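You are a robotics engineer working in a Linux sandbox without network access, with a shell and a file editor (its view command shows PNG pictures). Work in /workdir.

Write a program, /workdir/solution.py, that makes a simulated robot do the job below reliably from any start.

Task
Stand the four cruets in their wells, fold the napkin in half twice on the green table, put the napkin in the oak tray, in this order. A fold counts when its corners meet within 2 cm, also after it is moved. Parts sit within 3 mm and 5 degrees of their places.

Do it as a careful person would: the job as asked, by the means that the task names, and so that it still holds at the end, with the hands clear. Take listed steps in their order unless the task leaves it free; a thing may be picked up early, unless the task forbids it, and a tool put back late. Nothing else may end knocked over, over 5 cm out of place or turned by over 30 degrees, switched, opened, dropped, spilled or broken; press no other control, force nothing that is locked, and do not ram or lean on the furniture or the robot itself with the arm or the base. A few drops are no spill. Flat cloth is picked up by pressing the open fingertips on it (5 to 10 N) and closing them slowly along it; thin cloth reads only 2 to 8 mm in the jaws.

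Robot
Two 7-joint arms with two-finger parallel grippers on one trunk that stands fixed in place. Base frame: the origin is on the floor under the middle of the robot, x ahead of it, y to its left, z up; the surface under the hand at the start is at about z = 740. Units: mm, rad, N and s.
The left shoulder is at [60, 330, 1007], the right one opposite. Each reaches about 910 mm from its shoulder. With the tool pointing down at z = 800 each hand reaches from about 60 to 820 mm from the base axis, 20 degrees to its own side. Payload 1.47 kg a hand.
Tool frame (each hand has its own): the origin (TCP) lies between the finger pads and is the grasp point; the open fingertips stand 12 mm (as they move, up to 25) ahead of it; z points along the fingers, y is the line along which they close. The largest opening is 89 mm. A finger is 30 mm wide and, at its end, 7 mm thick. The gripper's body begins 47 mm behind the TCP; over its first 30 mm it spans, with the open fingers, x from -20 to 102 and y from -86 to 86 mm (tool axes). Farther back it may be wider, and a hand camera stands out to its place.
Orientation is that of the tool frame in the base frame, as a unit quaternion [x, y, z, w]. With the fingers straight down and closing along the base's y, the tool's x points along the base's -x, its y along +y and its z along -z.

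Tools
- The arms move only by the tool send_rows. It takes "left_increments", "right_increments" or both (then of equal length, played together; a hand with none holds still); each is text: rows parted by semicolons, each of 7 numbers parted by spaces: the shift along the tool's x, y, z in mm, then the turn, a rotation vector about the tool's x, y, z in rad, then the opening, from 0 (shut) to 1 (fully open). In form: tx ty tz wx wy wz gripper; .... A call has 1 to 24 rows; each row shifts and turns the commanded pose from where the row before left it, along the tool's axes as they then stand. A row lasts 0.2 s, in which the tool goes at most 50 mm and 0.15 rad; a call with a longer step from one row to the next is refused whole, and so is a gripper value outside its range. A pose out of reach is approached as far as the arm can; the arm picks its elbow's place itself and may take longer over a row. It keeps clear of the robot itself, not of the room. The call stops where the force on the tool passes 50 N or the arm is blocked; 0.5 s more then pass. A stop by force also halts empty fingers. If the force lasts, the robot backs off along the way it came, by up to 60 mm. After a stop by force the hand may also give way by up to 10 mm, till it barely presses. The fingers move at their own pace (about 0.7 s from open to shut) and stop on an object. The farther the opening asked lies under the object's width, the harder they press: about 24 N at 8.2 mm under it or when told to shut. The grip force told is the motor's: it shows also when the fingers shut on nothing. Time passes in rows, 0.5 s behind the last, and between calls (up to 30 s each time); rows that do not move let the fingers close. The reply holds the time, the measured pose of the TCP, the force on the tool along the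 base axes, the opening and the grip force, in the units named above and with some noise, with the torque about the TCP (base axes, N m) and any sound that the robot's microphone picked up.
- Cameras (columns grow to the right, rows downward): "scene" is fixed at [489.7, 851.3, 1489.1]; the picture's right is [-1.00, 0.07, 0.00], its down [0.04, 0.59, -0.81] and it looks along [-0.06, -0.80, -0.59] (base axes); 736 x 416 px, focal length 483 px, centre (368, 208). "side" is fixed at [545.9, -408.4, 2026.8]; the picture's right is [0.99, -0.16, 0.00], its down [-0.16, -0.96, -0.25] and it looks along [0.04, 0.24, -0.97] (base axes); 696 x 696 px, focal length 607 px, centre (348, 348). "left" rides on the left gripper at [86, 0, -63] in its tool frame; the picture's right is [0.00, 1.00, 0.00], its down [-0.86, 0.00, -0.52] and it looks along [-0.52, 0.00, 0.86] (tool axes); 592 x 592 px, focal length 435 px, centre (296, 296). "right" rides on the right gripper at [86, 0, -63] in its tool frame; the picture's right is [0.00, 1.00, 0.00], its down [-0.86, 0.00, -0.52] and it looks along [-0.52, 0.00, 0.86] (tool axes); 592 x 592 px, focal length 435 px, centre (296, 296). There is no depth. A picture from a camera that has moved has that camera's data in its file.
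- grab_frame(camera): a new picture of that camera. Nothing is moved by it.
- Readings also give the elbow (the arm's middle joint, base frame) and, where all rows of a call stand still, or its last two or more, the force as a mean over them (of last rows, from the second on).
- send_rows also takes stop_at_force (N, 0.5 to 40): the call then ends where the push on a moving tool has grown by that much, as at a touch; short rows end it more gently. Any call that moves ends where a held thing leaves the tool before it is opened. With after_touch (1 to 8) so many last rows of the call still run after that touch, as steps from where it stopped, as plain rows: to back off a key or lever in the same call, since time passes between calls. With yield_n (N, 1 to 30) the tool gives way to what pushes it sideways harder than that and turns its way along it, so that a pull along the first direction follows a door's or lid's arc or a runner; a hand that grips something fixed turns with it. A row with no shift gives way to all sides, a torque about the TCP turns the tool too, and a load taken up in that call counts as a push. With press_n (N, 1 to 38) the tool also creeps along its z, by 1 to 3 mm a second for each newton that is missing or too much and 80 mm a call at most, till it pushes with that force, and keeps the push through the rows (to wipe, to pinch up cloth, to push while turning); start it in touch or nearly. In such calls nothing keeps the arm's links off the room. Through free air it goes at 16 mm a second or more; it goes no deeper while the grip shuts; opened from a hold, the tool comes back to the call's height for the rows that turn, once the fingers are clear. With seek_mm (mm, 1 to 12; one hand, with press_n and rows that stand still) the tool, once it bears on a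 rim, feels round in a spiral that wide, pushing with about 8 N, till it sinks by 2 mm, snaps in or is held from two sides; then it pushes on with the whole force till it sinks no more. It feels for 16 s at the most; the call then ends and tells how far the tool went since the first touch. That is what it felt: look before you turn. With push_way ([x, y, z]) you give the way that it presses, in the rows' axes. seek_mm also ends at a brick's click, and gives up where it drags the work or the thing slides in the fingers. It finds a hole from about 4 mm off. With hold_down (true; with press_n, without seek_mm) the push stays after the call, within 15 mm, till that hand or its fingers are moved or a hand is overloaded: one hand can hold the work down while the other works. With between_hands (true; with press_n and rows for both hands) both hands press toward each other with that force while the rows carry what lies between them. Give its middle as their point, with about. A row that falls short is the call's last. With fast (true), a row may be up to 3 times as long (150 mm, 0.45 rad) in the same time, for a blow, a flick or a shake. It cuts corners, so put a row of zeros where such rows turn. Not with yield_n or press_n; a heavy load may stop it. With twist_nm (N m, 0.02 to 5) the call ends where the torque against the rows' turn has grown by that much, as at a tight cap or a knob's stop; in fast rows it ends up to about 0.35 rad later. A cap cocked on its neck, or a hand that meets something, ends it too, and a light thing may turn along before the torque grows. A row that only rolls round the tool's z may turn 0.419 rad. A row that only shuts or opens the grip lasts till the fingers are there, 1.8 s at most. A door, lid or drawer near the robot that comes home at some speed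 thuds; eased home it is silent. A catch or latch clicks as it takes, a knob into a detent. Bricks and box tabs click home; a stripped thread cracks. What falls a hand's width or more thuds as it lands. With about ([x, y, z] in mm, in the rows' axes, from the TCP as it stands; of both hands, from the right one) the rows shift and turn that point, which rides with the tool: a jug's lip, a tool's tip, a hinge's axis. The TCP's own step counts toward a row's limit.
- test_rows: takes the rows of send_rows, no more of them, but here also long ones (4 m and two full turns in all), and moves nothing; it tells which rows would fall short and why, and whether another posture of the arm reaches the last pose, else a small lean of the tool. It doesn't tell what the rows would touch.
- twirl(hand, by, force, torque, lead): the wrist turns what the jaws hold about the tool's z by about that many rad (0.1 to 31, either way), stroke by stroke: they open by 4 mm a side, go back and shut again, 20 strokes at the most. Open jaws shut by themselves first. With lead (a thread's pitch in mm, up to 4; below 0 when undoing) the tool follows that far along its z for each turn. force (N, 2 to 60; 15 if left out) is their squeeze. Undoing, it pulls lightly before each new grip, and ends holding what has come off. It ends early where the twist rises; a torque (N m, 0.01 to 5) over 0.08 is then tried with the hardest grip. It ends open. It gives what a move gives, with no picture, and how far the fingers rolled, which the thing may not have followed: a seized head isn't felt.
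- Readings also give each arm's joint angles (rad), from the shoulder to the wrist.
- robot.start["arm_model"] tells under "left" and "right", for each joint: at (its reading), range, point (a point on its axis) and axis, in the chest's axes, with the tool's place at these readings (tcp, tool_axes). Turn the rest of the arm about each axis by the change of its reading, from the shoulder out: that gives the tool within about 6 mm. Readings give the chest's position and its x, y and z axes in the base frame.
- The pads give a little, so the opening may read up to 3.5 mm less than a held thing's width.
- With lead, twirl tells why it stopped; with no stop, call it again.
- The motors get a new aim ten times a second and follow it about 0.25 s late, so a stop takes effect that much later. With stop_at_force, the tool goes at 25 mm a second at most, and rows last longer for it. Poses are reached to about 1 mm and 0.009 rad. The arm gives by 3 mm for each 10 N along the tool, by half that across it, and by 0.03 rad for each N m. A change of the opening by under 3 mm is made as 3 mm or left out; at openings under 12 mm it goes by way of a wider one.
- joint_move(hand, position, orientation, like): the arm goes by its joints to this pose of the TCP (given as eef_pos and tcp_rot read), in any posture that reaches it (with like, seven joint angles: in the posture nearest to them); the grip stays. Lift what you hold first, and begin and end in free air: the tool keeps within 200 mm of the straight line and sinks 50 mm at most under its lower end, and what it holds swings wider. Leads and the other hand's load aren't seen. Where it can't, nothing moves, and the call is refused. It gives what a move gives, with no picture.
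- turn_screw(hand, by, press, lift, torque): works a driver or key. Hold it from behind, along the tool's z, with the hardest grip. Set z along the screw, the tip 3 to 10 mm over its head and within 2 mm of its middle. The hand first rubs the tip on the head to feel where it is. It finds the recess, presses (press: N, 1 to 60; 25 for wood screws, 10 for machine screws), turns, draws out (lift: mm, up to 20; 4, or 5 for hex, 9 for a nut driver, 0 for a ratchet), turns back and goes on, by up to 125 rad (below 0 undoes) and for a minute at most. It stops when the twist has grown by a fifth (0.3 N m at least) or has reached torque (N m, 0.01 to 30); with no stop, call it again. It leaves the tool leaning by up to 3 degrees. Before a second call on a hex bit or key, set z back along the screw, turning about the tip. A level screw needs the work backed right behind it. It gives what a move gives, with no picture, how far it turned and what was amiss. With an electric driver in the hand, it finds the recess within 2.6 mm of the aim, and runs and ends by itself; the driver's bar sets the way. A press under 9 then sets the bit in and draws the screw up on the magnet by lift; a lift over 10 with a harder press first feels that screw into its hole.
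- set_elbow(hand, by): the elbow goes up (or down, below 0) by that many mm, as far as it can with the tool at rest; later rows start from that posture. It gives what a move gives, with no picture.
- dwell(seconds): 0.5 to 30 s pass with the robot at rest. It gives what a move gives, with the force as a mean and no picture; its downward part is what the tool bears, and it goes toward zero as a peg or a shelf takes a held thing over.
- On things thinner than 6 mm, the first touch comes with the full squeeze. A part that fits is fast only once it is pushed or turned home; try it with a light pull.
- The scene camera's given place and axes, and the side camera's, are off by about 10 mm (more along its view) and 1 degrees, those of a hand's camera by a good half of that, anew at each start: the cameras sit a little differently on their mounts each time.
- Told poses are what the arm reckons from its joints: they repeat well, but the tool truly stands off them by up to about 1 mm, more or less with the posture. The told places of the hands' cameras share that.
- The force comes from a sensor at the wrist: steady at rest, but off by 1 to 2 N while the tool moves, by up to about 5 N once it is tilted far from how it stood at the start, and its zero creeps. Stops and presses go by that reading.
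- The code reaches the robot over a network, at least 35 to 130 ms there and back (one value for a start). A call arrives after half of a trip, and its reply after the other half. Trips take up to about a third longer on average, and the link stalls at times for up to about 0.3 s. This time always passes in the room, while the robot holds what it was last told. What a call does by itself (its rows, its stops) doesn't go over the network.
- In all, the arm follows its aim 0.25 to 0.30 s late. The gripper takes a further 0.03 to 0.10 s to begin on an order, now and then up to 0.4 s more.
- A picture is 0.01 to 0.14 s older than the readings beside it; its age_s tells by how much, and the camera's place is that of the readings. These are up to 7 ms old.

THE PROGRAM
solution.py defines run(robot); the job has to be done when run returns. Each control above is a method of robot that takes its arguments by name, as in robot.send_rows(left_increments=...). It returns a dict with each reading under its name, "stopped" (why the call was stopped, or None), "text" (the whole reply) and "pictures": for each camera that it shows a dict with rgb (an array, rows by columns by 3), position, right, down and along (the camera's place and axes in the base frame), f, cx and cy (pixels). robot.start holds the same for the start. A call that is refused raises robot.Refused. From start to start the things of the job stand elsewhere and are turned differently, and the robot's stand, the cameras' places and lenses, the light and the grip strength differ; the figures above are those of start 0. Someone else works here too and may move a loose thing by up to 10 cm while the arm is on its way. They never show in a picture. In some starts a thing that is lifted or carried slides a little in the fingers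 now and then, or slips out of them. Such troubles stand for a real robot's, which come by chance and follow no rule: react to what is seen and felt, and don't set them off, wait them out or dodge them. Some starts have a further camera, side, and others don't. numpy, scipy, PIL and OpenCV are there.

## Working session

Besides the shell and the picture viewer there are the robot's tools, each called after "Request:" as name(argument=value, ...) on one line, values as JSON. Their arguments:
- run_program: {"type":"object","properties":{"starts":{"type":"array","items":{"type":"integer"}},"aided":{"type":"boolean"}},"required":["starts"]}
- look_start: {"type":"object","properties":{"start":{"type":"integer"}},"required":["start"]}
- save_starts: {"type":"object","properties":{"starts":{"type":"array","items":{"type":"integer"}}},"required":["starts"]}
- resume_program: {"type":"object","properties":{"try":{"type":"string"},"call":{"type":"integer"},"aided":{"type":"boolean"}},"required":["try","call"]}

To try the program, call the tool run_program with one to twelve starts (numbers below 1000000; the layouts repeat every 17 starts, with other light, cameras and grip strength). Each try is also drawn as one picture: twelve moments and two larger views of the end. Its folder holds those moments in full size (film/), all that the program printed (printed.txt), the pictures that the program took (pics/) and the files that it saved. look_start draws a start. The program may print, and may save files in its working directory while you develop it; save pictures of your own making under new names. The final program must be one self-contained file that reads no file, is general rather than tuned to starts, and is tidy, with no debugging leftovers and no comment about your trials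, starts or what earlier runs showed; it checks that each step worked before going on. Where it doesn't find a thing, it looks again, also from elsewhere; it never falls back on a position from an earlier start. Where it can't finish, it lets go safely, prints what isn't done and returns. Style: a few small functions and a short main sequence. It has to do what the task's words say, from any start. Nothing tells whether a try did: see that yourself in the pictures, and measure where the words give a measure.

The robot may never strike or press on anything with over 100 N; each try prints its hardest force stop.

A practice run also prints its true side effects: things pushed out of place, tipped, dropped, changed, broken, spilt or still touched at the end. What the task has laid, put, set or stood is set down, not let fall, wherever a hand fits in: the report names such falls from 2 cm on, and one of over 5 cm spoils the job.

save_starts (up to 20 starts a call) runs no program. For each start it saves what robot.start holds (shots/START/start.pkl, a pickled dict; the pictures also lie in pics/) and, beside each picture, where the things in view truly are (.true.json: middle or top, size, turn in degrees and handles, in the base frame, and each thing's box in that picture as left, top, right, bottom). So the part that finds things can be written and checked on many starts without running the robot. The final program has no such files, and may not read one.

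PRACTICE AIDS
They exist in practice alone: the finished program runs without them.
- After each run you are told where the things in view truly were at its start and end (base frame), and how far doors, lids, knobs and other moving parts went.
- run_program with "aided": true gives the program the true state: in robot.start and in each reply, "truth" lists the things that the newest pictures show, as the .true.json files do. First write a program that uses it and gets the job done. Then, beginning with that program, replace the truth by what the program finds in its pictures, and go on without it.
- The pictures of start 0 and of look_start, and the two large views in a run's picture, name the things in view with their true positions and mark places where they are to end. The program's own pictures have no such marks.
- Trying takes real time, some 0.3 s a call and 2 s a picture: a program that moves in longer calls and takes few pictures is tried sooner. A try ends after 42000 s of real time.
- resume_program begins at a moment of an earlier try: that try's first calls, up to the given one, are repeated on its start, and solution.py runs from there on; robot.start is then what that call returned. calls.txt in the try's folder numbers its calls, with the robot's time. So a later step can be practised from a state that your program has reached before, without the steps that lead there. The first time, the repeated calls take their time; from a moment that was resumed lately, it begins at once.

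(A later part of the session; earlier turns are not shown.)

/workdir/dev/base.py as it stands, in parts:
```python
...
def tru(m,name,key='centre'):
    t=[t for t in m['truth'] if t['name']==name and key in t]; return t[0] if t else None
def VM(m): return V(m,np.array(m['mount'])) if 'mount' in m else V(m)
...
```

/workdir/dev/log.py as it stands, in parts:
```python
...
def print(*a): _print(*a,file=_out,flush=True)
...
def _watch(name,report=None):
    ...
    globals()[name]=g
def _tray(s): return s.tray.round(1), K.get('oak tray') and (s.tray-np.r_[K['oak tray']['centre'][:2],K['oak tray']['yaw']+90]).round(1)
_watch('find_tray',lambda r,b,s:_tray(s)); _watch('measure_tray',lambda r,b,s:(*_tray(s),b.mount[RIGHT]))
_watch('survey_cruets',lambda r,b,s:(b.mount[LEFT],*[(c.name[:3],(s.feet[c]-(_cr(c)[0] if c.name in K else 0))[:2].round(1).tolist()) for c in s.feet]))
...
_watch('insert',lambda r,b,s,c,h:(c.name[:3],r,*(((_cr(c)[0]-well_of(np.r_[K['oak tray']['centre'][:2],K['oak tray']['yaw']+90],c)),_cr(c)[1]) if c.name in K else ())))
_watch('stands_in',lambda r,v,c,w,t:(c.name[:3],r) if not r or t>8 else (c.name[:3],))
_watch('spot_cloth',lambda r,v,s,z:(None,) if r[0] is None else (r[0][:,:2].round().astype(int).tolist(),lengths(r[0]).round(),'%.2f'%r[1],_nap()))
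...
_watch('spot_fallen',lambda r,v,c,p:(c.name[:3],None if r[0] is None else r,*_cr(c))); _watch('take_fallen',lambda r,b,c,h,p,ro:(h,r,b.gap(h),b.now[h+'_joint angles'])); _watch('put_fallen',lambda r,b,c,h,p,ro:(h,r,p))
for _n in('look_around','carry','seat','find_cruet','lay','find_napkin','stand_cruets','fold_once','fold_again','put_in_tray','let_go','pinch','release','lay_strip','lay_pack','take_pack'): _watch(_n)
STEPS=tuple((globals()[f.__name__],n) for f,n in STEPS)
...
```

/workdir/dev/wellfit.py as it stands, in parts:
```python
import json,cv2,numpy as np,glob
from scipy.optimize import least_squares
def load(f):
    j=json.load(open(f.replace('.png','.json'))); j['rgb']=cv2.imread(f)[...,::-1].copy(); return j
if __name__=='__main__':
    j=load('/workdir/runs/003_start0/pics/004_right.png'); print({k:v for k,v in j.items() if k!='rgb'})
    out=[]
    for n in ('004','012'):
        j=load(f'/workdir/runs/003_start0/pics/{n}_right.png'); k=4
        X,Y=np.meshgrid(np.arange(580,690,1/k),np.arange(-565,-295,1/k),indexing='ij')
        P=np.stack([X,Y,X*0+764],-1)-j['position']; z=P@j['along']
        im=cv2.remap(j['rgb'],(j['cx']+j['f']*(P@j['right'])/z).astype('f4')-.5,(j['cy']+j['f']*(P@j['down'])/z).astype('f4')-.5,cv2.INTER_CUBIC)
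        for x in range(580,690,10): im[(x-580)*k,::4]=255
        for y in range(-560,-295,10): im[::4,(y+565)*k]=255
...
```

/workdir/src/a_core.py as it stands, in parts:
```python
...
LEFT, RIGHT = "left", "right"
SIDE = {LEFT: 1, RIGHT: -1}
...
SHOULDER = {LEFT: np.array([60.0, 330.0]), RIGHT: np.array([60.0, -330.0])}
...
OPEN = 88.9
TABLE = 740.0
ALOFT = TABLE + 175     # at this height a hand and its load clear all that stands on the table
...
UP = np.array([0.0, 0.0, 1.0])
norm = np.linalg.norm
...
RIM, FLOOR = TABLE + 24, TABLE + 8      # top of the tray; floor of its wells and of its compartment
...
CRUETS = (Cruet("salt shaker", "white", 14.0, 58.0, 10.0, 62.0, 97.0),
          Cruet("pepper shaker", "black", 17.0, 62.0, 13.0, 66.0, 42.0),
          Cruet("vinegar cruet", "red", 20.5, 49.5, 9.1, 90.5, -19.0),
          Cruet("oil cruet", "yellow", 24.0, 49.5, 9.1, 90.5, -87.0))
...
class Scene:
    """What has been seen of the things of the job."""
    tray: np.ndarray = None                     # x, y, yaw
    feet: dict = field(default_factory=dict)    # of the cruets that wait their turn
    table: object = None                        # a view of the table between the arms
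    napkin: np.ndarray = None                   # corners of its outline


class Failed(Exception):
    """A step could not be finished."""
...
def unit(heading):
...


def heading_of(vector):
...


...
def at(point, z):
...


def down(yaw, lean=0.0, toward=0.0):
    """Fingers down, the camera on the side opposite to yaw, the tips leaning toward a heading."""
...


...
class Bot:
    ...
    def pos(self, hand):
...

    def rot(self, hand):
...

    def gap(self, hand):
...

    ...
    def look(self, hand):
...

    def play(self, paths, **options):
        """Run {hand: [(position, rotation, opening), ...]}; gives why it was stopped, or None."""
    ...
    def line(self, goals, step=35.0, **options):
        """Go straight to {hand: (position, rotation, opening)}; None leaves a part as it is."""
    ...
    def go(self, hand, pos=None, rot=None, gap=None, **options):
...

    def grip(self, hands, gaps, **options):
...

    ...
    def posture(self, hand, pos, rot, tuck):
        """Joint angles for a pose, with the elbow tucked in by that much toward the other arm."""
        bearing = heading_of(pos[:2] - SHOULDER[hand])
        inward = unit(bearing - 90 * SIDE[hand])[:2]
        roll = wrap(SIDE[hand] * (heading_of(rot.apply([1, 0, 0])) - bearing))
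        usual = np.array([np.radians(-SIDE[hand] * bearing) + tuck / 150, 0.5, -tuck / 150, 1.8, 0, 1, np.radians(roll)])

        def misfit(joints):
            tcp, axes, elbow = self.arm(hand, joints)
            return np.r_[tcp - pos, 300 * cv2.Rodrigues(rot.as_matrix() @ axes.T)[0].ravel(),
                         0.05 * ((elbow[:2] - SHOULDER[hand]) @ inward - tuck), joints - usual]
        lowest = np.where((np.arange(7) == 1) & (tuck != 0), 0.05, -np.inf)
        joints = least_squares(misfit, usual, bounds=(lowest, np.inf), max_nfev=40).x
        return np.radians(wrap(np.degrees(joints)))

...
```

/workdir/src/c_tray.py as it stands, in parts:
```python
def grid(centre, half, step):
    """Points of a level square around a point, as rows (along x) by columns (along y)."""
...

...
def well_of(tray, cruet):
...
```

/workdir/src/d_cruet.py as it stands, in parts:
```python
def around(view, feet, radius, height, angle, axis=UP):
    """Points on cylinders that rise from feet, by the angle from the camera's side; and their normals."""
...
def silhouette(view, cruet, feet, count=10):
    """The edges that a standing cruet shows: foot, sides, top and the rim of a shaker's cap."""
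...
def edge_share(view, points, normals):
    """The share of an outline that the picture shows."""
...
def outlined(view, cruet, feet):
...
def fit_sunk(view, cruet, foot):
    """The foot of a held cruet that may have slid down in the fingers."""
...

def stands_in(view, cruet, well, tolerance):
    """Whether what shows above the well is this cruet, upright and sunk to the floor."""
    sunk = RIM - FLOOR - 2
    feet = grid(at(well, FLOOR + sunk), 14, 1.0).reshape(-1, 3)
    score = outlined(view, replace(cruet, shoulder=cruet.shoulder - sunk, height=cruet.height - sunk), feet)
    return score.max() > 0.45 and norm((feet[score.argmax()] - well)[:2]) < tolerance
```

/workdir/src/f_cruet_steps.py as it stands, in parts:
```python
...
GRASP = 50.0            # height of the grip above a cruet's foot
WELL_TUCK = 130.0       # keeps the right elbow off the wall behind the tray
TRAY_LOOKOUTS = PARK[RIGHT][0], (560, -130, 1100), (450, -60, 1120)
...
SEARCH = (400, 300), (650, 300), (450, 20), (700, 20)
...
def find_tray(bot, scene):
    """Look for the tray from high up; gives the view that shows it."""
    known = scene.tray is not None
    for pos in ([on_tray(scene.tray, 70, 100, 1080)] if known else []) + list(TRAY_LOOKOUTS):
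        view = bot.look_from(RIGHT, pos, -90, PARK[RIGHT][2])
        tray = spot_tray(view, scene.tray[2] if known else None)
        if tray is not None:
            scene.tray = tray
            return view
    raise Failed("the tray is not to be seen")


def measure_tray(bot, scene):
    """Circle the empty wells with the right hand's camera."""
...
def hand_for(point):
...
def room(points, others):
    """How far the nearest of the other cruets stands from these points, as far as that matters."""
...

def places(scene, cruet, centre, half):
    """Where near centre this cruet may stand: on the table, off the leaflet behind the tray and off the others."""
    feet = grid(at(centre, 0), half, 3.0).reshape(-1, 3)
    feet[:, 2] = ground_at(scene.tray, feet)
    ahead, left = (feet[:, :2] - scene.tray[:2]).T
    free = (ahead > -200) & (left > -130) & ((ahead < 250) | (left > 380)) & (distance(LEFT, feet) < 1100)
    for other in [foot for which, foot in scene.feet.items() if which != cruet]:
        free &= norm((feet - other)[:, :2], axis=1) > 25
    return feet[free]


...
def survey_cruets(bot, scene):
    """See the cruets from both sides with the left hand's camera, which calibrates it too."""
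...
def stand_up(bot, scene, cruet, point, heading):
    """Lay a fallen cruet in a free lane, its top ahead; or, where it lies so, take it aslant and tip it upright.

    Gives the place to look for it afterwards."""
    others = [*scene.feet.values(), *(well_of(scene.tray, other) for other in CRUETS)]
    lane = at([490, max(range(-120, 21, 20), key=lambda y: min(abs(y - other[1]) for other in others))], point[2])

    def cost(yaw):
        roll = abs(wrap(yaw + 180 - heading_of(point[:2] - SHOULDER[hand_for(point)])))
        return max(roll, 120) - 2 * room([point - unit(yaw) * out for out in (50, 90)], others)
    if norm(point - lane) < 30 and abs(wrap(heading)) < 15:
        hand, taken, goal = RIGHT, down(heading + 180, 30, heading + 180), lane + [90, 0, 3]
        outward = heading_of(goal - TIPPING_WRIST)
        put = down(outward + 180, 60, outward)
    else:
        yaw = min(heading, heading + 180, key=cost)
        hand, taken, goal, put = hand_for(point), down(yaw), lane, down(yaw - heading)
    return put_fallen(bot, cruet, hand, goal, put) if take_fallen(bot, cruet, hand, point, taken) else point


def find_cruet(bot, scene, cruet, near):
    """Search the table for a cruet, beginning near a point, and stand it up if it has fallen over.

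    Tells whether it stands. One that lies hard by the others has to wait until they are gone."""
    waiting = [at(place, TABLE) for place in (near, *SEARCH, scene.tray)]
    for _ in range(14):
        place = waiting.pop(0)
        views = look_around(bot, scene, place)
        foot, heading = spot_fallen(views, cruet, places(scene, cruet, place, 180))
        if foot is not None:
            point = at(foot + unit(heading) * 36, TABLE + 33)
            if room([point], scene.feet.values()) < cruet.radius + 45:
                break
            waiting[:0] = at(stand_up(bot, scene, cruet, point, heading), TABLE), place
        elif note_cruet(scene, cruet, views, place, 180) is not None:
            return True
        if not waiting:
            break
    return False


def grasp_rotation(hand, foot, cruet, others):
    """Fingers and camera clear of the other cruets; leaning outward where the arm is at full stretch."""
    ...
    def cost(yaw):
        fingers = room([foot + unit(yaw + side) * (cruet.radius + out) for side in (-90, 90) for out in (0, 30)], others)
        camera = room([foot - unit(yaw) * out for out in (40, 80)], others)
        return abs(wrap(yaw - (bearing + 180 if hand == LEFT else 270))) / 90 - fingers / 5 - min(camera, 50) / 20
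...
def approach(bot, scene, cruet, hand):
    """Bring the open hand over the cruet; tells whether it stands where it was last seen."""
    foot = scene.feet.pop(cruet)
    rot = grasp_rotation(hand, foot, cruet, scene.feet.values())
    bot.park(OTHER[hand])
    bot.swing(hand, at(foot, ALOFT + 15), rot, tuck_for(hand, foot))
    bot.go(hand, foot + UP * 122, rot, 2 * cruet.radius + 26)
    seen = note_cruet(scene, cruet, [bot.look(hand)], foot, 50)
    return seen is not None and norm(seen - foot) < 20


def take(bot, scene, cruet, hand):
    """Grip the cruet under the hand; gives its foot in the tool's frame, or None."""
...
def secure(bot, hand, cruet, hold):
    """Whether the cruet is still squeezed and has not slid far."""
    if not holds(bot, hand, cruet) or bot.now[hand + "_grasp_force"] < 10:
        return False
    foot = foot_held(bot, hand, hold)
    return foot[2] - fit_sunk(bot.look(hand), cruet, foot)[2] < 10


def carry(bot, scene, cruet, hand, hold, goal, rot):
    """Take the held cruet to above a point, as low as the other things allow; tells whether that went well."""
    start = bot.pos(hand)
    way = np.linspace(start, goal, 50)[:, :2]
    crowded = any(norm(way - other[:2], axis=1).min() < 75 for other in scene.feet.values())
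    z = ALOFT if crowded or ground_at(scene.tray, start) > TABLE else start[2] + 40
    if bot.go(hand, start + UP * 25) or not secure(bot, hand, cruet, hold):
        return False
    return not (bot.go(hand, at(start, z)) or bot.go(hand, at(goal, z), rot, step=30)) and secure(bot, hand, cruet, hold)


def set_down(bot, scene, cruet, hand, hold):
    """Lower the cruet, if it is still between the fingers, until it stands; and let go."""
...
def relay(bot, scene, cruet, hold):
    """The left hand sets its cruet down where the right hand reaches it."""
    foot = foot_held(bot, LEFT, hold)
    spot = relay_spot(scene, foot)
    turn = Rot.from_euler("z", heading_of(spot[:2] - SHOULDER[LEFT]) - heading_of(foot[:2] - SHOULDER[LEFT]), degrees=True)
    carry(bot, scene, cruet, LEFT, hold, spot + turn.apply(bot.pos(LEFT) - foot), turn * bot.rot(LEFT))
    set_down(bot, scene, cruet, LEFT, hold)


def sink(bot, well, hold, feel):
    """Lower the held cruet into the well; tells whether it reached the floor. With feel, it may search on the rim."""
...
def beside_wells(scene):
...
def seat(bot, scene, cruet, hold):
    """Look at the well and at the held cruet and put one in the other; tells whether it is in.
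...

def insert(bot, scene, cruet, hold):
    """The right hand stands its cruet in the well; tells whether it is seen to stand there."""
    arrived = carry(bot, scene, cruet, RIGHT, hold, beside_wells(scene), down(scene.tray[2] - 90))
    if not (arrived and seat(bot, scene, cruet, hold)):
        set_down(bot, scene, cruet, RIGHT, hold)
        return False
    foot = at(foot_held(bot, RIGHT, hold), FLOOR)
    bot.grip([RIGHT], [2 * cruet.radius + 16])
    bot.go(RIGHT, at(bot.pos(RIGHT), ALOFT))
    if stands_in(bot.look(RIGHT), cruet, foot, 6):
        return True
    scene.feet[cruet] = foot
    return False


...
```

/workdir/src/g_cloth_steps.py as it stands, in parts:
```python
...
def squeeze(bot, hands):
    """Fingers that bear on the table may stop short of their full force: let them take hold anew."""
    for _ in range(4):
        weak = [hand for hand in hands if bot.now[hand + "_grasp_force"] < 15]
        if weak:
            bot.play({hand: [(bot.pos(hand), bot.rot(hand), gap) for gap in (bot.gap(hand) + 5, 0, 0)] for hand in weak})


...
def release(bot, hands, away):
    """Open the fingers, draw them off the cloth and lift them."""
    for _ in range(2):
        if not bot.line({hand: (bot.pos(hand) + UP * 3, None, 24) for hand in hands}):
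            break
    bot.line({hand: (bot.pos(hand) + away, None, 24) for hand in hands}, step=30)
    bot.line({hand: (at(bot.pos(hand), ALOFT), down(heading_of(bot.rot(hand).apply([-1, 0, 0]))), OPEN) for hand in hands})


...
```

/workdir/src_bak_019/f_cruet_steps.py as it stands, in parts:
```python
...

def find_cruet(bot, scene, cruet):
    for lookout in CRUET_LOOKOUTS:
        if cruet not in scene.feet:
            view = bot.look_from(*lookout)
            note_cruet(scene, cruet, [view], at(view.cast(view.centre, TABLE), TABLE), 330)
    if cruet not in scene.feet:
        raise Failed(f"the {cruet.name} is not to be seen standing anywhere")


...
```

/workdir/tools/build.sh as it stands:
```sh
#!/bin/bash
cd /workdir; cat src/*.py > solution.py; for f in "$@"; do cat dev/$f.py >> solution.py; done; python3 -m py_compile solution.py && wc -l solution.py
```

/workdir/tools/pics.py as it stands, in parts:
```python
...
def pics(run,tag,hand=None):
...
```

```bash
cd /workdir; cat dev/base.py; cat dev/t_ov3.py
```

```text
import sys,glob,pickle,time,os; sys.path[:0]=['/workdir/tools','/workdir/dev']
exec(''.join(open(f).read() for f in sorted(glob.glob('/workdir/src/*.py'))))
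from pics import pics
from wellfit import load
np.set_printoptions(precision=2,suppress=True,linewidth=200)
def V(m,mount=None):
    j=load(m['file']); j['position']=np.array(j['position'])
    if mount is None: mount=CAL.get(m['dir'].split('/')[-1]+('L' if m['hand']=='left' and m['tag']!='cruets' else '' if m['hand']=='right' else 'x'),np.zeros(6)).copy()
    return View(j,mount)
CAL=pickle.load(open('/workdir/v/mounts.pkl','rb')) if os.path.exists('/workdir/v/mounts.pkl') else {}
def tru(m,name,key='centre'):
    t=[t for t in m['truth'] if t['name']==name and key in t]; return t[0] if t else None
def VM(m): return V(m,np.array(m['mount'])) if 'mount' in m else V(m)
def tfoot(m,c):
    t=tru(m,c.name); return None if t is None else np.array(t['centre'])-UP*(c.height+(0 if c.shaker else .5))/2
def held_pairs():
    out=[]
    for d in sorted(glob.glob('/workdir/runs/01[2-9]_*')):
        M=pics(d.split('/')[-1],'','right')
        for c in CRUETS:
            h=None
            for m in M:
                if abs(m['gap']-2*c.radius)>2 or not tru(m,c.name): continue
                if (m['tag'].startswith('held') or 'take' in m['tag']) and m['pos'][2]<800: h=m
                if h and (m['tag'].startswith('above') or 'insert' in m['tag']) and 880<m['pos'][2]<930 and tru(m,c.name)['tilt']<5: out.append((c,h,m)); h=None
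    return out
exec(open('/workdir/dev/base.py').read())
ims=[]
for run,call,ci in eval(sys.argv[1]):
    m=[m for m in pics(run,'') if m['call']==call][0]; v=V(m,np.array(m['mount'])); im=cv2.imread(m['file']); c=CRUETS[ci]
    f=np.array(tru(m,c.name)['centre'])-UP*c.height/2
    feet=grid(f,9,1.).reshape(-1,3); s=likeness(v,c,feet); o=outlined(v,c,feet); print(run,call,'like %.2f outl %.2f'%(s.max(),o.max()),(feet[o.argmax()]-f).round(1))
    for p in v.pixels(silhouette(v,c,f,14)[0]): cv2.circle(im,tuple(int(x+.5) for x in p),1,(0,0,255),-1)
    ims.append(im)
cv2.imwrite('v/a.png',np.hstack(ims))
```

```bash
cd /workdir; cat > dev/t_in.py <<'E'
exec(open('/workdir/dev/base.py').read())
import collections
def sc(view,cruet,well):
    sunk = RIM - FLOOR - 2
    feet = grid(at(well, FLOOR + sunk), 14, 1.0).reshape(-1, 3)
    c=replace(cruet, shoulder=cruet.shoulder - sunk, height=cruet.height - sunk)
    score = outlined(view, c, feet); f=feet[score.argmax()]
    p,n=silhouette(view,c,f,10)
    top=edge_share(view,p[10:30],n[10:30])
    return score.max(), norm((f-well)[:2]), top
R=collections.defaultdict(list)
for run in ('019_*','021_*','023_*','024_*'):
    for m in pics(run,'','right'):
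        last=m['tag'].split('/')[-1]; tr=tru(m,'oak tray')
        if not tr: continue
        tray=np.r_[tr['centre'][:2],tr['yaw']+90]
        if last.startswith('insert'): kind='close'; cs=[c for c in CRUETS if c.name[:3]==last[-3:]]
        elif last.startswith('seat'): kind='close-empty-held'; continue
        elif last=='find_tray': kind='over'; cs=CRUETS
        else: continue
        v=VM(m)
        for c in cs:
            t=tru(m,c.name); w=well_of(tray,c)
            inn=bool(t) and norm((np.array(t['centre'])-w)[:2])<4 and t['tilt']<5
            R[kind,inn,c.name[:3]].append((*np.round(sc(v,c,w),2),m['dir'][-13:],m['call']))
for k in sorted(R):
    a=np.array([r[:3] for r in R[k]]); print(k,len(a),'score',np.percentile(a[:,0],[0,10,50,100]),'dist',np.percentile(a[:,1],[0,50,100]),'top',np.percentile(a[:,2],[0,10,50,100]))
for k in R:
    if k[0]=='close' and not k[1]: print(k,R[k])
E
time python3 dev/t_in.py
```

```text
('close', np.False_, 'oil') 1 score [0.63 0.63 0.63 0.63] dist [5. 5. 5.] top [0.35 0.35 0.35 0.35]
('close', False, 'sal') 1 score [0.74 0.74 0.74 0.74] dist [3.16 3.16 3.16] top [0.51 0.51 0.51 0.51]
('close', True, 'oil') 26 score [0.76 0.79 0.81 0.85] dist [0.   2.54 4.12] top [0.72 0.74 0.8  0.92]
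('close', True, 'pep') 26 score [0.76 0.79 0.82 0.89] dist [0.   2.   3.16] top [0.72 0.8  0.83 0.93]
('close', True, 'sal') 28 score [0.81 0.82 0.85 0.9 ] dist [0.   1.71 3.16] top [0.7  0.74 0.81 0.92]
('close', True, 'vin') 28 score [0.71 0.73 0.76 0.83] dist [1.   2.24 3.61] top [0.71 0.79 0.83 0.91]
('over', np.False_, 'oil') 34 score [0.31 0.31 0.38 0.63] dist [ 2.24  9.7  18.44] top [0.03 0.05 0.15 0.54]
('over', np.False_, 'pep') 32 score [0.31 0.34 0.41 0.78] dist [ 1.   13.09 19.8 ] top [0.12 0.18 0.39 0.89]
('over', np.False_, 'sal') 32 score [0.34 0.35 0.66 0.93] dist [ 2.   12.47 18.44] top [0.06 0.17 0.43 0.94]
('over', np.False_, 'vin') 32 score [0.38 0.4  0.47 0.57] dist [ 1.41  7.54 17.2 ] top [0.04 0.13 0.41 0.55]
('over', True, 'oil') 41 score [0.7  0.7  0.71 0.73] dist [1.   2.24 5.1 ] top [0.73 0.76 0.8  0.85]
('over', True, 'pep') 43 score [0.73 0.74 0.78 0.85] dist [0.   1.41 3.  ] top [0.67 0.7  0.79 0.89]
('over', True, 'sal') 43 score [0.76 0.79 0.82 0.91] dist [0.   1.41 3.16] top [0.59 0.67 0.75 0.86]
('over', True, 'vin') 43 score [0.67 0.69 0.73 0.79] dist [0.   1.41 4.47] top [0.69 0.75 0.83 0.89]
('close', False, 'sal') [(np.float64(0.74), np.float64(3.16), np.float64(0.51), '023_start3279', 187)]
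('close', np.False_, 'oil') [(np.float64(0.63), np.float64(5.0), np.float64(0.35), '024_start3283', 462)]
real	0m17.108s
user	0m8.700s
sys	0m0.369s
```

```bash
cd /workdir; python3 - <<'E'
p='src/f_cruet_steps.py'
s=open(p).read()
a=s.index("def insert(bot")
s=s[:a]+'''def seen_in_well(bot, scene, cruet):
    well = well_of(scene.tray, cruet)
    bot.go(RIGHT, at(well, ALOFT), down(scene.tray[2] - 90))
    return stands_in(bot.look(RIGHT), cruet, well)


def insert(bot, scene, cruet, hold):
    """The right hand stands its cruet in the well; tells whether it is seen to stand there."""
    arrived = carry(bot, scene, cruet, RIGHT, hold, beside_wells(scene), down(scene.tray[2] - 90))
    if not (arrived and seat(bot, scene, cruet, hold)):
        set_down(bot, scene, cruet, RIGHT, hold)
        return False
    bot.grip([RIGHT], [2 * cruet.radius + 16])
    bot.go(RIGHT, at(bot.pos(RIGHT), ALOFT))
    return seen_in_well(bot, scene, cruet)


def stand_cruet(bot, scene, cruet):
    """Bring a cruet from wherever it is to its well; tells whether that worked."""
    for _ in range(8):
        if cruet not in scene.feet and not find_cruet(bot, scene, cruet):
            break
        hand = hand_for(scene.feet[cruet])
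        hold = take(bot, scene, cruet, hand) if approach(bot, scene, cruet, hand) else None
        if hold is not None and hand == LEFT:
            relay(bot, scene, cruet, hold)
        done = hold is not None and hand == RIGHT and insert(bot, scene, cruet, hold)
        scene.left_at[cruet] = bot.pos(hand)
        if done:
            return True
    return False


def stand_cruets(bot, scene):
    measure_tray(bot, scene)
    survey_cruets(bot, scene)
    seated = []
    for _ in range(3):
        seated += [cruet for cruet in CRUETS if cruet not in seated and stand_cruet(bot, scene, cruet)]
        bot.grip([RIGHT], [OPEN])
        view = find_tray(bot, scene)
        seated = [cruet for cruet in seated
                  if stands_in(view, cruet, well_of(scene.tray, cruet)) or seen_in_well(bot, scene, cruet)]
        if len(seated) == len(CRUETS):
            return
    raise Failed("not in their wells: " + ", ".join(cruet.name for cruet in CRUETS if cruet not in seated))
'''
s=s.replace('''def find_cruet(bot, scene, cruet, near):
    """Search the table for a cruet, beginning near a point, and stand it up if it has fallen over.
''','''def find_cruet(bot, scene, cruet):
    """Search the table for a cruet, beginning where it was left, and stand it up if it has fallen over.
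''')
s=s.replace("for place in (near, *SEARCH, scene.tray)]","for place in (scene.left_at.get(cruet, SEARCH[1]), *SEARCH, scene.tray)]")
s=s.replace('''            waiting[:0] = at(stand_up(bot, scene, cruet, point, heading), TABLE), place
''','''            scene.left_at[cruet] = at(stand_up(bot, scene, cruet, point, heading), TABLE)
            waiting[:0] = scene.left_at[cruet], place
''')
# wells count as obstacles
s=s.replace('''def places(scene, cruet, centre, half):''','''def others_of(scene, cruet):
    """The places that the other cruets take up now or later."""
    return [*scene.feet.values(), *(well_of(scene.tray, other) for other in CRUETS if other != cruet)]


def places(scene, cruet, centre, half):''')
s=s.replace("    others = [*scene.feet.values(), *(well_of(scene.tray, other) for other in CRUETS)]\n","    others = others_of(scene, cruet)\n")
s=s.replace("rot = grasp_rotation(hand, foot, cruet, scene.feet.values())","rot = grasp_rotation(hand, foot, cruet, others_of(scene, cruet))")
s=s.replace("if room([point], scene.feet.values()) < cruet.radius + 45:","if room([point], others_of(scene, cruet)) < cruet.radius + 45:")
s=s.replace("Tells whether it stands. One that lies hard by the others has to wait until they are gone.","Tells whether it stands. One that lies hard by the others is left alone while they are there.")
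s=s.replace('''        scene.tray = tray
        if sink(bot''','''        scene.tray = tray
        if norm(slid - hold) > SLIDE:
            break
        if sink(bot''')
s=s.replace("    return foot[2] - fit_sunk(bot.look(hand), cruet, foot)[2] < 10","    return foot[2] - fit_sunk(bot.look(hand), cruet, foot)[2] < SLIDE")
s=s.replace('''WELL_TUCK = 130.0 ''','''SLIDE = 10.0            # a cruet that has slid farther than this in the fingers is set down and gripped anew
WELL_TUCK = 130.0 ''')
open(p,'w').write(s)

p='src/a_core.py'
s=open(p).read()
s=s.replace('''    tray: np.ndarray = None                     # x, y, yaw
    feet: dict = field(default_factory=dict)    # of the cruets that wait their turn
    table: object = None                        # a view of the table between the arms
    napkin: np.ndarray = None                   # corners of its outline
''','''    tray: np.ndarray = None                         # x, y, yaw
    feet: dict = field(default_factory=dict)        # of the cruets that wait their turn
    left_at: dict = field(default_factory=dict)     # where a hand last had to do with each cruet
    table: object = None                            # a view of the table between the arms
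    napkin: np.ndarray = None                       # corners of its outline
''')
open(p,'w').write(s)

p='src/d_cruet.py'
s=open(p).read()
a=s.index("def stands_in")
s=s[:a]+'''def stands_in(view, cruet, well):
    """Whether what shows above the well is this cruet, upright and sunk to the floor."""
    sunk = RIM - FLOOR - 2
    showing = replace(cruet, shoulder=cruet.shoulder - sunk, height=cruet.height - sunk)
    feet = grid(at(well, FLOOR + sunk), 14, 1.0).reshape(-1, 3)
    score = outlined(view, showing, feet)
    foot = feet[score.argmax()]
    top = edge_share(view, *around(view, foot, showing.top, showing.height, np.arange(0, 360, 18)))
    return min(score.max(), top) > 0.55 and norm((foot - well)[:2]) < 8
'''
open(p,'w').write(s)
p='dev/log.py'
s=open(p).read()
s=s.replace("_watch('stands_in',lambda r,v,c,w,t:(c.name[:3],r) if not r or t>8 else (c.name[:3],))","_watch('stands_in',lambda r,v,c,w:(c.name[:3],r))")
s=s.replace("for _n in('look_around',","for _n in('seen_in_well','look_around',")
open(p,'w').write(s)
E
grep -n "room(\[point\]" src/f_cruet_steps.py; sed -n '/^def seat/,/^def seen_in/p' src/f_cruet_steps.py
```

```text
161:            if room([point], others_of(scene, cruet)) < cruet.radius + 45:
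def seat(bot, scene, cruet, hold):
    """Look at the well and at the held cruet and put one in the other; tells whether it is in.

    The hand comes from beside the tray, and goes back there with a cruet that does not go in."""
    for feel in (False, False, True):
        rot = down(scene.tray[2] - 90)
        if ground_at(scene.tray, bot.pos(RIGHT)) == TABLE or bot.pos(RIGHT)[2] > ALOFT + 50:
            bot.swing(RIGHT, beside_wells(scene), rot, WELL_TUCK)
        if not holds(bot, RIGHT, cruet) or bot.go(RIGHT, at(well_of(scene.tray, cruet), ALOFT), rot):
            break
        view = bot.look(RIGHT)
        tray = fit_well(view, scene.tray, cruet)
        if tray is None:
            find_tray(bot, scene)
            continue
        slid = bot.rot(RIGHT).inv().apply(fit_sunk(view, cruet, foot_held(bot, RIGHT, hold)) - bot.pos(RIGHT))
        scene.tray = tray
        if norm(slid - hold) > SLIDE:
            break
        if sink(bot, well_of(tray, cruet), slid, feel):
            return True
        bot.go(RIGHT, at(bot.pos(RIGHT), ALOFT))
    if holds(bot, RIGHT, cruet):
        bot.go(RIGHT, beside_wells(scene))
    return False


def seen_in_well(bot, scene, cruet):
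```

```bash
cd /workdir; python3 - <<'E'
p='src/f_cruet_steps.py'
s=open(p).read()
s=s.replace("if room([point], others_of(scene, cruet)) < cruet.radius + 45:","if room([point], scene.feet.values()) < cruet.radius + 45:")
s=s.replace("Tells whether it stands. One that lies hard by the others is left alone while they are there.","Tells whether it stands. One that lies hard by the others has to wait until they are gone.")
s=s.replace("point = at(foot + unit(heading) * 36, TABLE + 33)","point = foot + unit(heading) * 36 + UP * (LYING_GRASP - cruet.radius)")
s=s.replace("    lane = at([490, max(range(-120, 21, 20), key=lambda y: min(abs(y - other[1]) for other in others))], point[2])\n",
"    free = max(range(-120, 21, 20), key=lambda y: min(abs(y - other[1]) for other in others))\n    lane = np.array([490, free, TABLE + LYING_GRASP])\n")
s=s.replace('''SLIDE = 10.0 ''','''LYING_GRASP = 33.0      # and above the table, when it has fallen over
SLIDE = 10.0 ''')
open(p,'w').write(s)
E
awk 'length>120{print FILENAME": "FNR": "length}' src/*.py; python3 - <<'E'
import re
s=open('/workdir/dev/t_in.py').read()
s=s.replace("R[kind,inn,c.name[:3]].append((*np.round(sc(v,c,w),2),","R[kind,bool(inn),c.name[:3]].append((float(stands_in(v,c,w)),0,0,")
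s=s.replace("print(k,len(a),'score'","print(k,len(a),a[:,0].sum()) #")
open('/workdir/dev/t_in2.py','w').write(s)
E
python3 dev/t_in2.py
```

```text
src/a_core.py: 172: 121
src/f_cruet_steps.py: 180: 121
src/f_cruet_steps.py: 237: 121
src/f_cruet_steps.py: 264: 123
src/g_cloth_steps.py: 31: 121
src/g_cloth_steps.py: 60: 123
('close', False, 'oil') 1 0.0
('close', False, 'sal') 1 0.0
('close', True, 'oil') 26 26.0
('close', True, 'pep') 26 26.0
('close', True, 'sal') 28 28.0
('close', True, 'vin') 28 28.0
('over', False, 'oil') 34 0.0
('over', False, 'pep') 32 1.0
('over', False, 'sal') 32 4.0
('over', False, 'vin') 32 0.0
('over', True, 'oil') 41 41.0
('over', True, 'pep') 43 43.0
('over', True, 'sal') 43 43.0
('over', True, 'vin') 43 43.0
('close', False, 'sal') [(0.0, 0, 0, '023_start3279', 187)]
('close', False, 'oil') [(0.0, 0, 0, '024_start3283', 462)]
```

```bash
cd /workdir; python3 - <<'E'
def rep(p,a,b):
    s=open(p).read(); assert a in s,(p,a); open(p,'w').write(s.replace(a,b))
rep('src/a_core.py',"        usual = np.array([np.radians(-SIDE[hand] * bearing) + tuck / 150, 0.5, -tuck / 150, 1.8, 0, 1, np.radians(roll)])\n",
"        swivel = tuck / 150\n        usual = np.array([np.radians(-SIDE[hand] * bearing) + swivel, 0.5, -swivel, 1.8, 0, 1, np.radians(roll)])\n")
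rep('src/f_cruet_steps.py',"        fingers = room([foot + unit(yaw + side) * (cruet.radius + out) for side in (-90, 90) for out in (0, 30)], others)\n",
"        across = unit(yaw + 90)\n        fingers = room([foot + across * side * (cruet.radius + out) for side in (-1, 1) for out in (0, 30)], others)\n")
rep('src/f_cruet_steps.py',"    return not (bot.go(hand, at(start, z)) or bot.go(hand, at(goal, z), rot, step=30)) and secure(bot, hand, cruet, hold)\n",
"    stopped = bot.go(hand, at(start, z)) or bot.go(hand, at(goal, z), rot, step=30)\n    return not stopped and secure(bot, hand, cruet, hold)\n")
rep('src/f_cruet_steps.py',"""    turn = Rot.from_euler("z", heading_of(spot[:2] - SHOULDER[LEFT]) - heading_of(foot[:2] - SHOULDER[LEFT]), degrees=True)
""","""    before, after = (heading_of(point[:2] - SHOULDER[LEFT]) for point in (foot, spot))
    turn = Rot.from_euler("z", after - before, degrees=True)
""")
rep('src/g_cloth_steps.py',"""        weak = [hand for hand in hands if bot.now[hand + "_grasp_force"] < 15]
        if weak:
            bot.play({hand: [(bot.pos(hand), bot.rot(hand), gap) for gap in (bot.gap(hand) + 5, 0, 0)] for hand in weak})
""","""        anew = {hand: [(bot.pos(hand), bot.rot(hand), gap) for gap in (bot.gap(hand) + 5, 0, 0)]
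                for hand in hands if bot.now[hand + "_grasp_force"] < 15}
        if anew:
            bot.play(anew)
""")
rep('src/g_cloth_steps.py',"""    bot.line({hand: (at(bot.pos(hand), ALOFT), down(heading_of(bot.rot(hand).apply([-1, 0, 0]))), OPEN) for hand in hands})
""","""    upright = {hand: down(heading_of(bot.rot(hand).apply([-1, 0, 0]))) for hand in hands}
    bot.line({hand: (at(bot.pos(hand), ALOFT), upright[hand], OPEN) for hand in hands})
""")
E
awk 'length>120{print FILENAME": "FNR": "length}' src/*.py; grep -c "approach.*False" runs/019_*/log.txt | tr '\n' ' '; grep -h "approach.*False" runs/019_*/log.txt | cut -c1-120; python3 - <<'E'
import sys; sys.path.insert(0,'/workdir/tools')
from pics import pics
ms=pics('019_start3189','fold')
for m in ms: print(m['call'],m['tag'],m['pos'],m['file'].split('/')[-1])
E
grep -E "lay_strip|pinch" runs/019_start3189/all.txt | head -14 | cut -c1-200
```

```text
runs/019_start3179/log.txt:0 runs/019_start3180/log.txt:0 runs/019_start3181/log.txt:0 runs/019_start3183/log.txt:0 runs/019_start3188/log.txt:1 runs/019_start3189/log.txt:2 runs/019_start3190/log.txt:0 runs/019_start3191/log.txt:1 runs/019_start3192/log.txt:0 runs/019_start3193/log.txt:1 runs/019_start3194/log.txt:7 runs/019_start3195/log.txt:0 173 t224 approach oil left False [682.7 349.1 740. ] [684.  349.  739.8] 0
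81 t106 approach pep right False [430.7 -31.5 740. ] [434. -54. 724.] 90
194 t237 approach pep right False [467.9 -33.4 740. ] [468. -55. 724.] 90
77 t106 approach pep left False [722.2 278.9 740. ] [720. 281. 740.] 0
177 t234 approach oil left False [769.1 227.3 740. ] [772.  226.  739.8] 0
100 t125 approach pep left False [505.1 218.3 740. ] [511. 196. 724.] 90
103 t128 approach pep left False [478.6 213.8 740. ] [511. 196. 724.] 90
121 t150 approach pep right False [517.2 210.  740. ] [514. 191. 724.] 90
131 t163 approach pep left False [517.3 189.3 740. ] [514. 191. 724.] 90
146 t179 approach pep left False [468.9 196.1 740. ] [501. 190. 724.] 90
173 t213 approach pep right False [510.5 170.9 740. ] [508. 200. 724.] 90
177 t219 approach pep right False [487.5 214.4 740. ] [508. 200. 724.] 90
```

```bash
cd /workdir; python3 - <<'E'
import json,glob,numpy as np
ev=[]
for d in sorted(glob.glob('runs/0*_start*')):
    try: M=json.load(open(d+'/meta.json'))
    except Exception: continue
    last={}
    for m in M:
        for t in m.get('truth') or []:
            if 'centre' not in t: continue
            n=t['name']; c=np.array(t['centre'])
            if n in last and np.linalg.norm((c-last[n][0])[:2])>20 and abs(c[2]-last[n][0][2])<3:
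                tag=m['tag']
                if n in('oak tray',) or (n=='napkin' and t.get('lying_open',t.get('open',1)) and np.ptp(np.array(t['own_corners'])[:,:2],axis=0).min()>320) or ('cruet' in n or 'shaker' in n) and 'approach' in tag and abs(last[n][0][2]-c[2])<2 and np.linalg.norm((c-last[n][0])[:2])<110:
                    ev.append((d[5:],n,m['call'],tag[-30:],last[n][1][-30:],(c-last[n][0]).round().tolist()))
            last[n]=(c,m['tag'])
for e in ev: print(e)
E
```

```text
('013_start2009', 'oak tray', 193, 'stand_cruets/insert:vin', 'stand_cruets/take:vin', [7.0, 179.0, 0.0])
('013_start2011', 'oak tray', 108, 'stand_cruets/insert:vin', 'stand_cruets/insert:pep', [-1.0, -48.0, 0.0])
('013_start2015', 'napkin', 200, 'stand_cruets/insert:vin', 'stand_cruets/take:vin', [-54.0, 93.0, -2.0])
('013_start2015', 'oak tray', 200, 'stand_cruets/insert:vin', 'stand_cruets/take:vin', [32.0, 217.0, 0.0])
('013_start2016', 'napkin', 142, 'stand_cruets/insert:vin', 'stand_cruets/take:vin', [-26.0, 43.0, 1.0])
('013_start2016', 'oak tray', 142, 'stand_cruets/insert:vin', 'stand_cruets/take:vin', [-6.0, 161.0, 0.0])
('014_start2024', 'oil cruet', 36, 'stand_cruets/approach:sal', 'stand_cruets/survey_cruets', [79.0, 52.0, 0.0])
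('014_start2028', 'pepper shaker', 81, 'stand_cruets/approach:pep', 'stand_cruets/insert:sal', [26.0, -52.0, 0.0])
('014_start2028', 'pepper shaker', 85, 'stand_cruets/approach:pep', 'stand_cruets/approach:pep', [17.0, -35.0, 0.0])
('019_start3188', 'oil cruet', 171, 'stand_cruets/approach:oil', 'stand_cruets/insert:vin', [-61.0, 6.0, 1.0])
('019_start3188', 'oil cruet', 173, 'stand_cruets/approach:oil', 'stand_cruets/approach:oil', [-21.0, 3.0, -1.0])
('019_start3189', 'pepper shaker', 192, 'stand_cruets/approach:pep', 'stand_cruets/take:pep', [23.0, 0.0, 0.0])
('019_start3191', 'pepper shaker', 65, 'stand_cruets/approach:pep', 'stand_cruets/insert:sal', [-15.0, 21.0, 0.0])
('019_start3193', 'oil cruet', 177, 'stand_cruets/approach:oil', 'stand_cruets/insert:vin', [35.0, -53.0, 0.0])
('019_start3194', 'pepper shaker', 163, 'stand_cruets/approach:pep', 'stand_cruets/take:pep', [13.0, 17.0, 0.0])
('020_start3199', 'oil cruet', 38, 'approach:oil', 'survey_cruets', [-58.0, 5.0, 0.0])
('021_start3217', 'oil cruet', 286, 'approach:oil', 'insert:vin', [-57.0, 6.0, 0.0])
('023_start3268', 'pepper shaker', 120, 'approach:pep', 'insert:sal', [-7.0, -53.0, 0.0])
```

```bash
cd /workdir; cp -r src src_bak_025; tools/build.sh log
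```

```text
1208 solution.py
```

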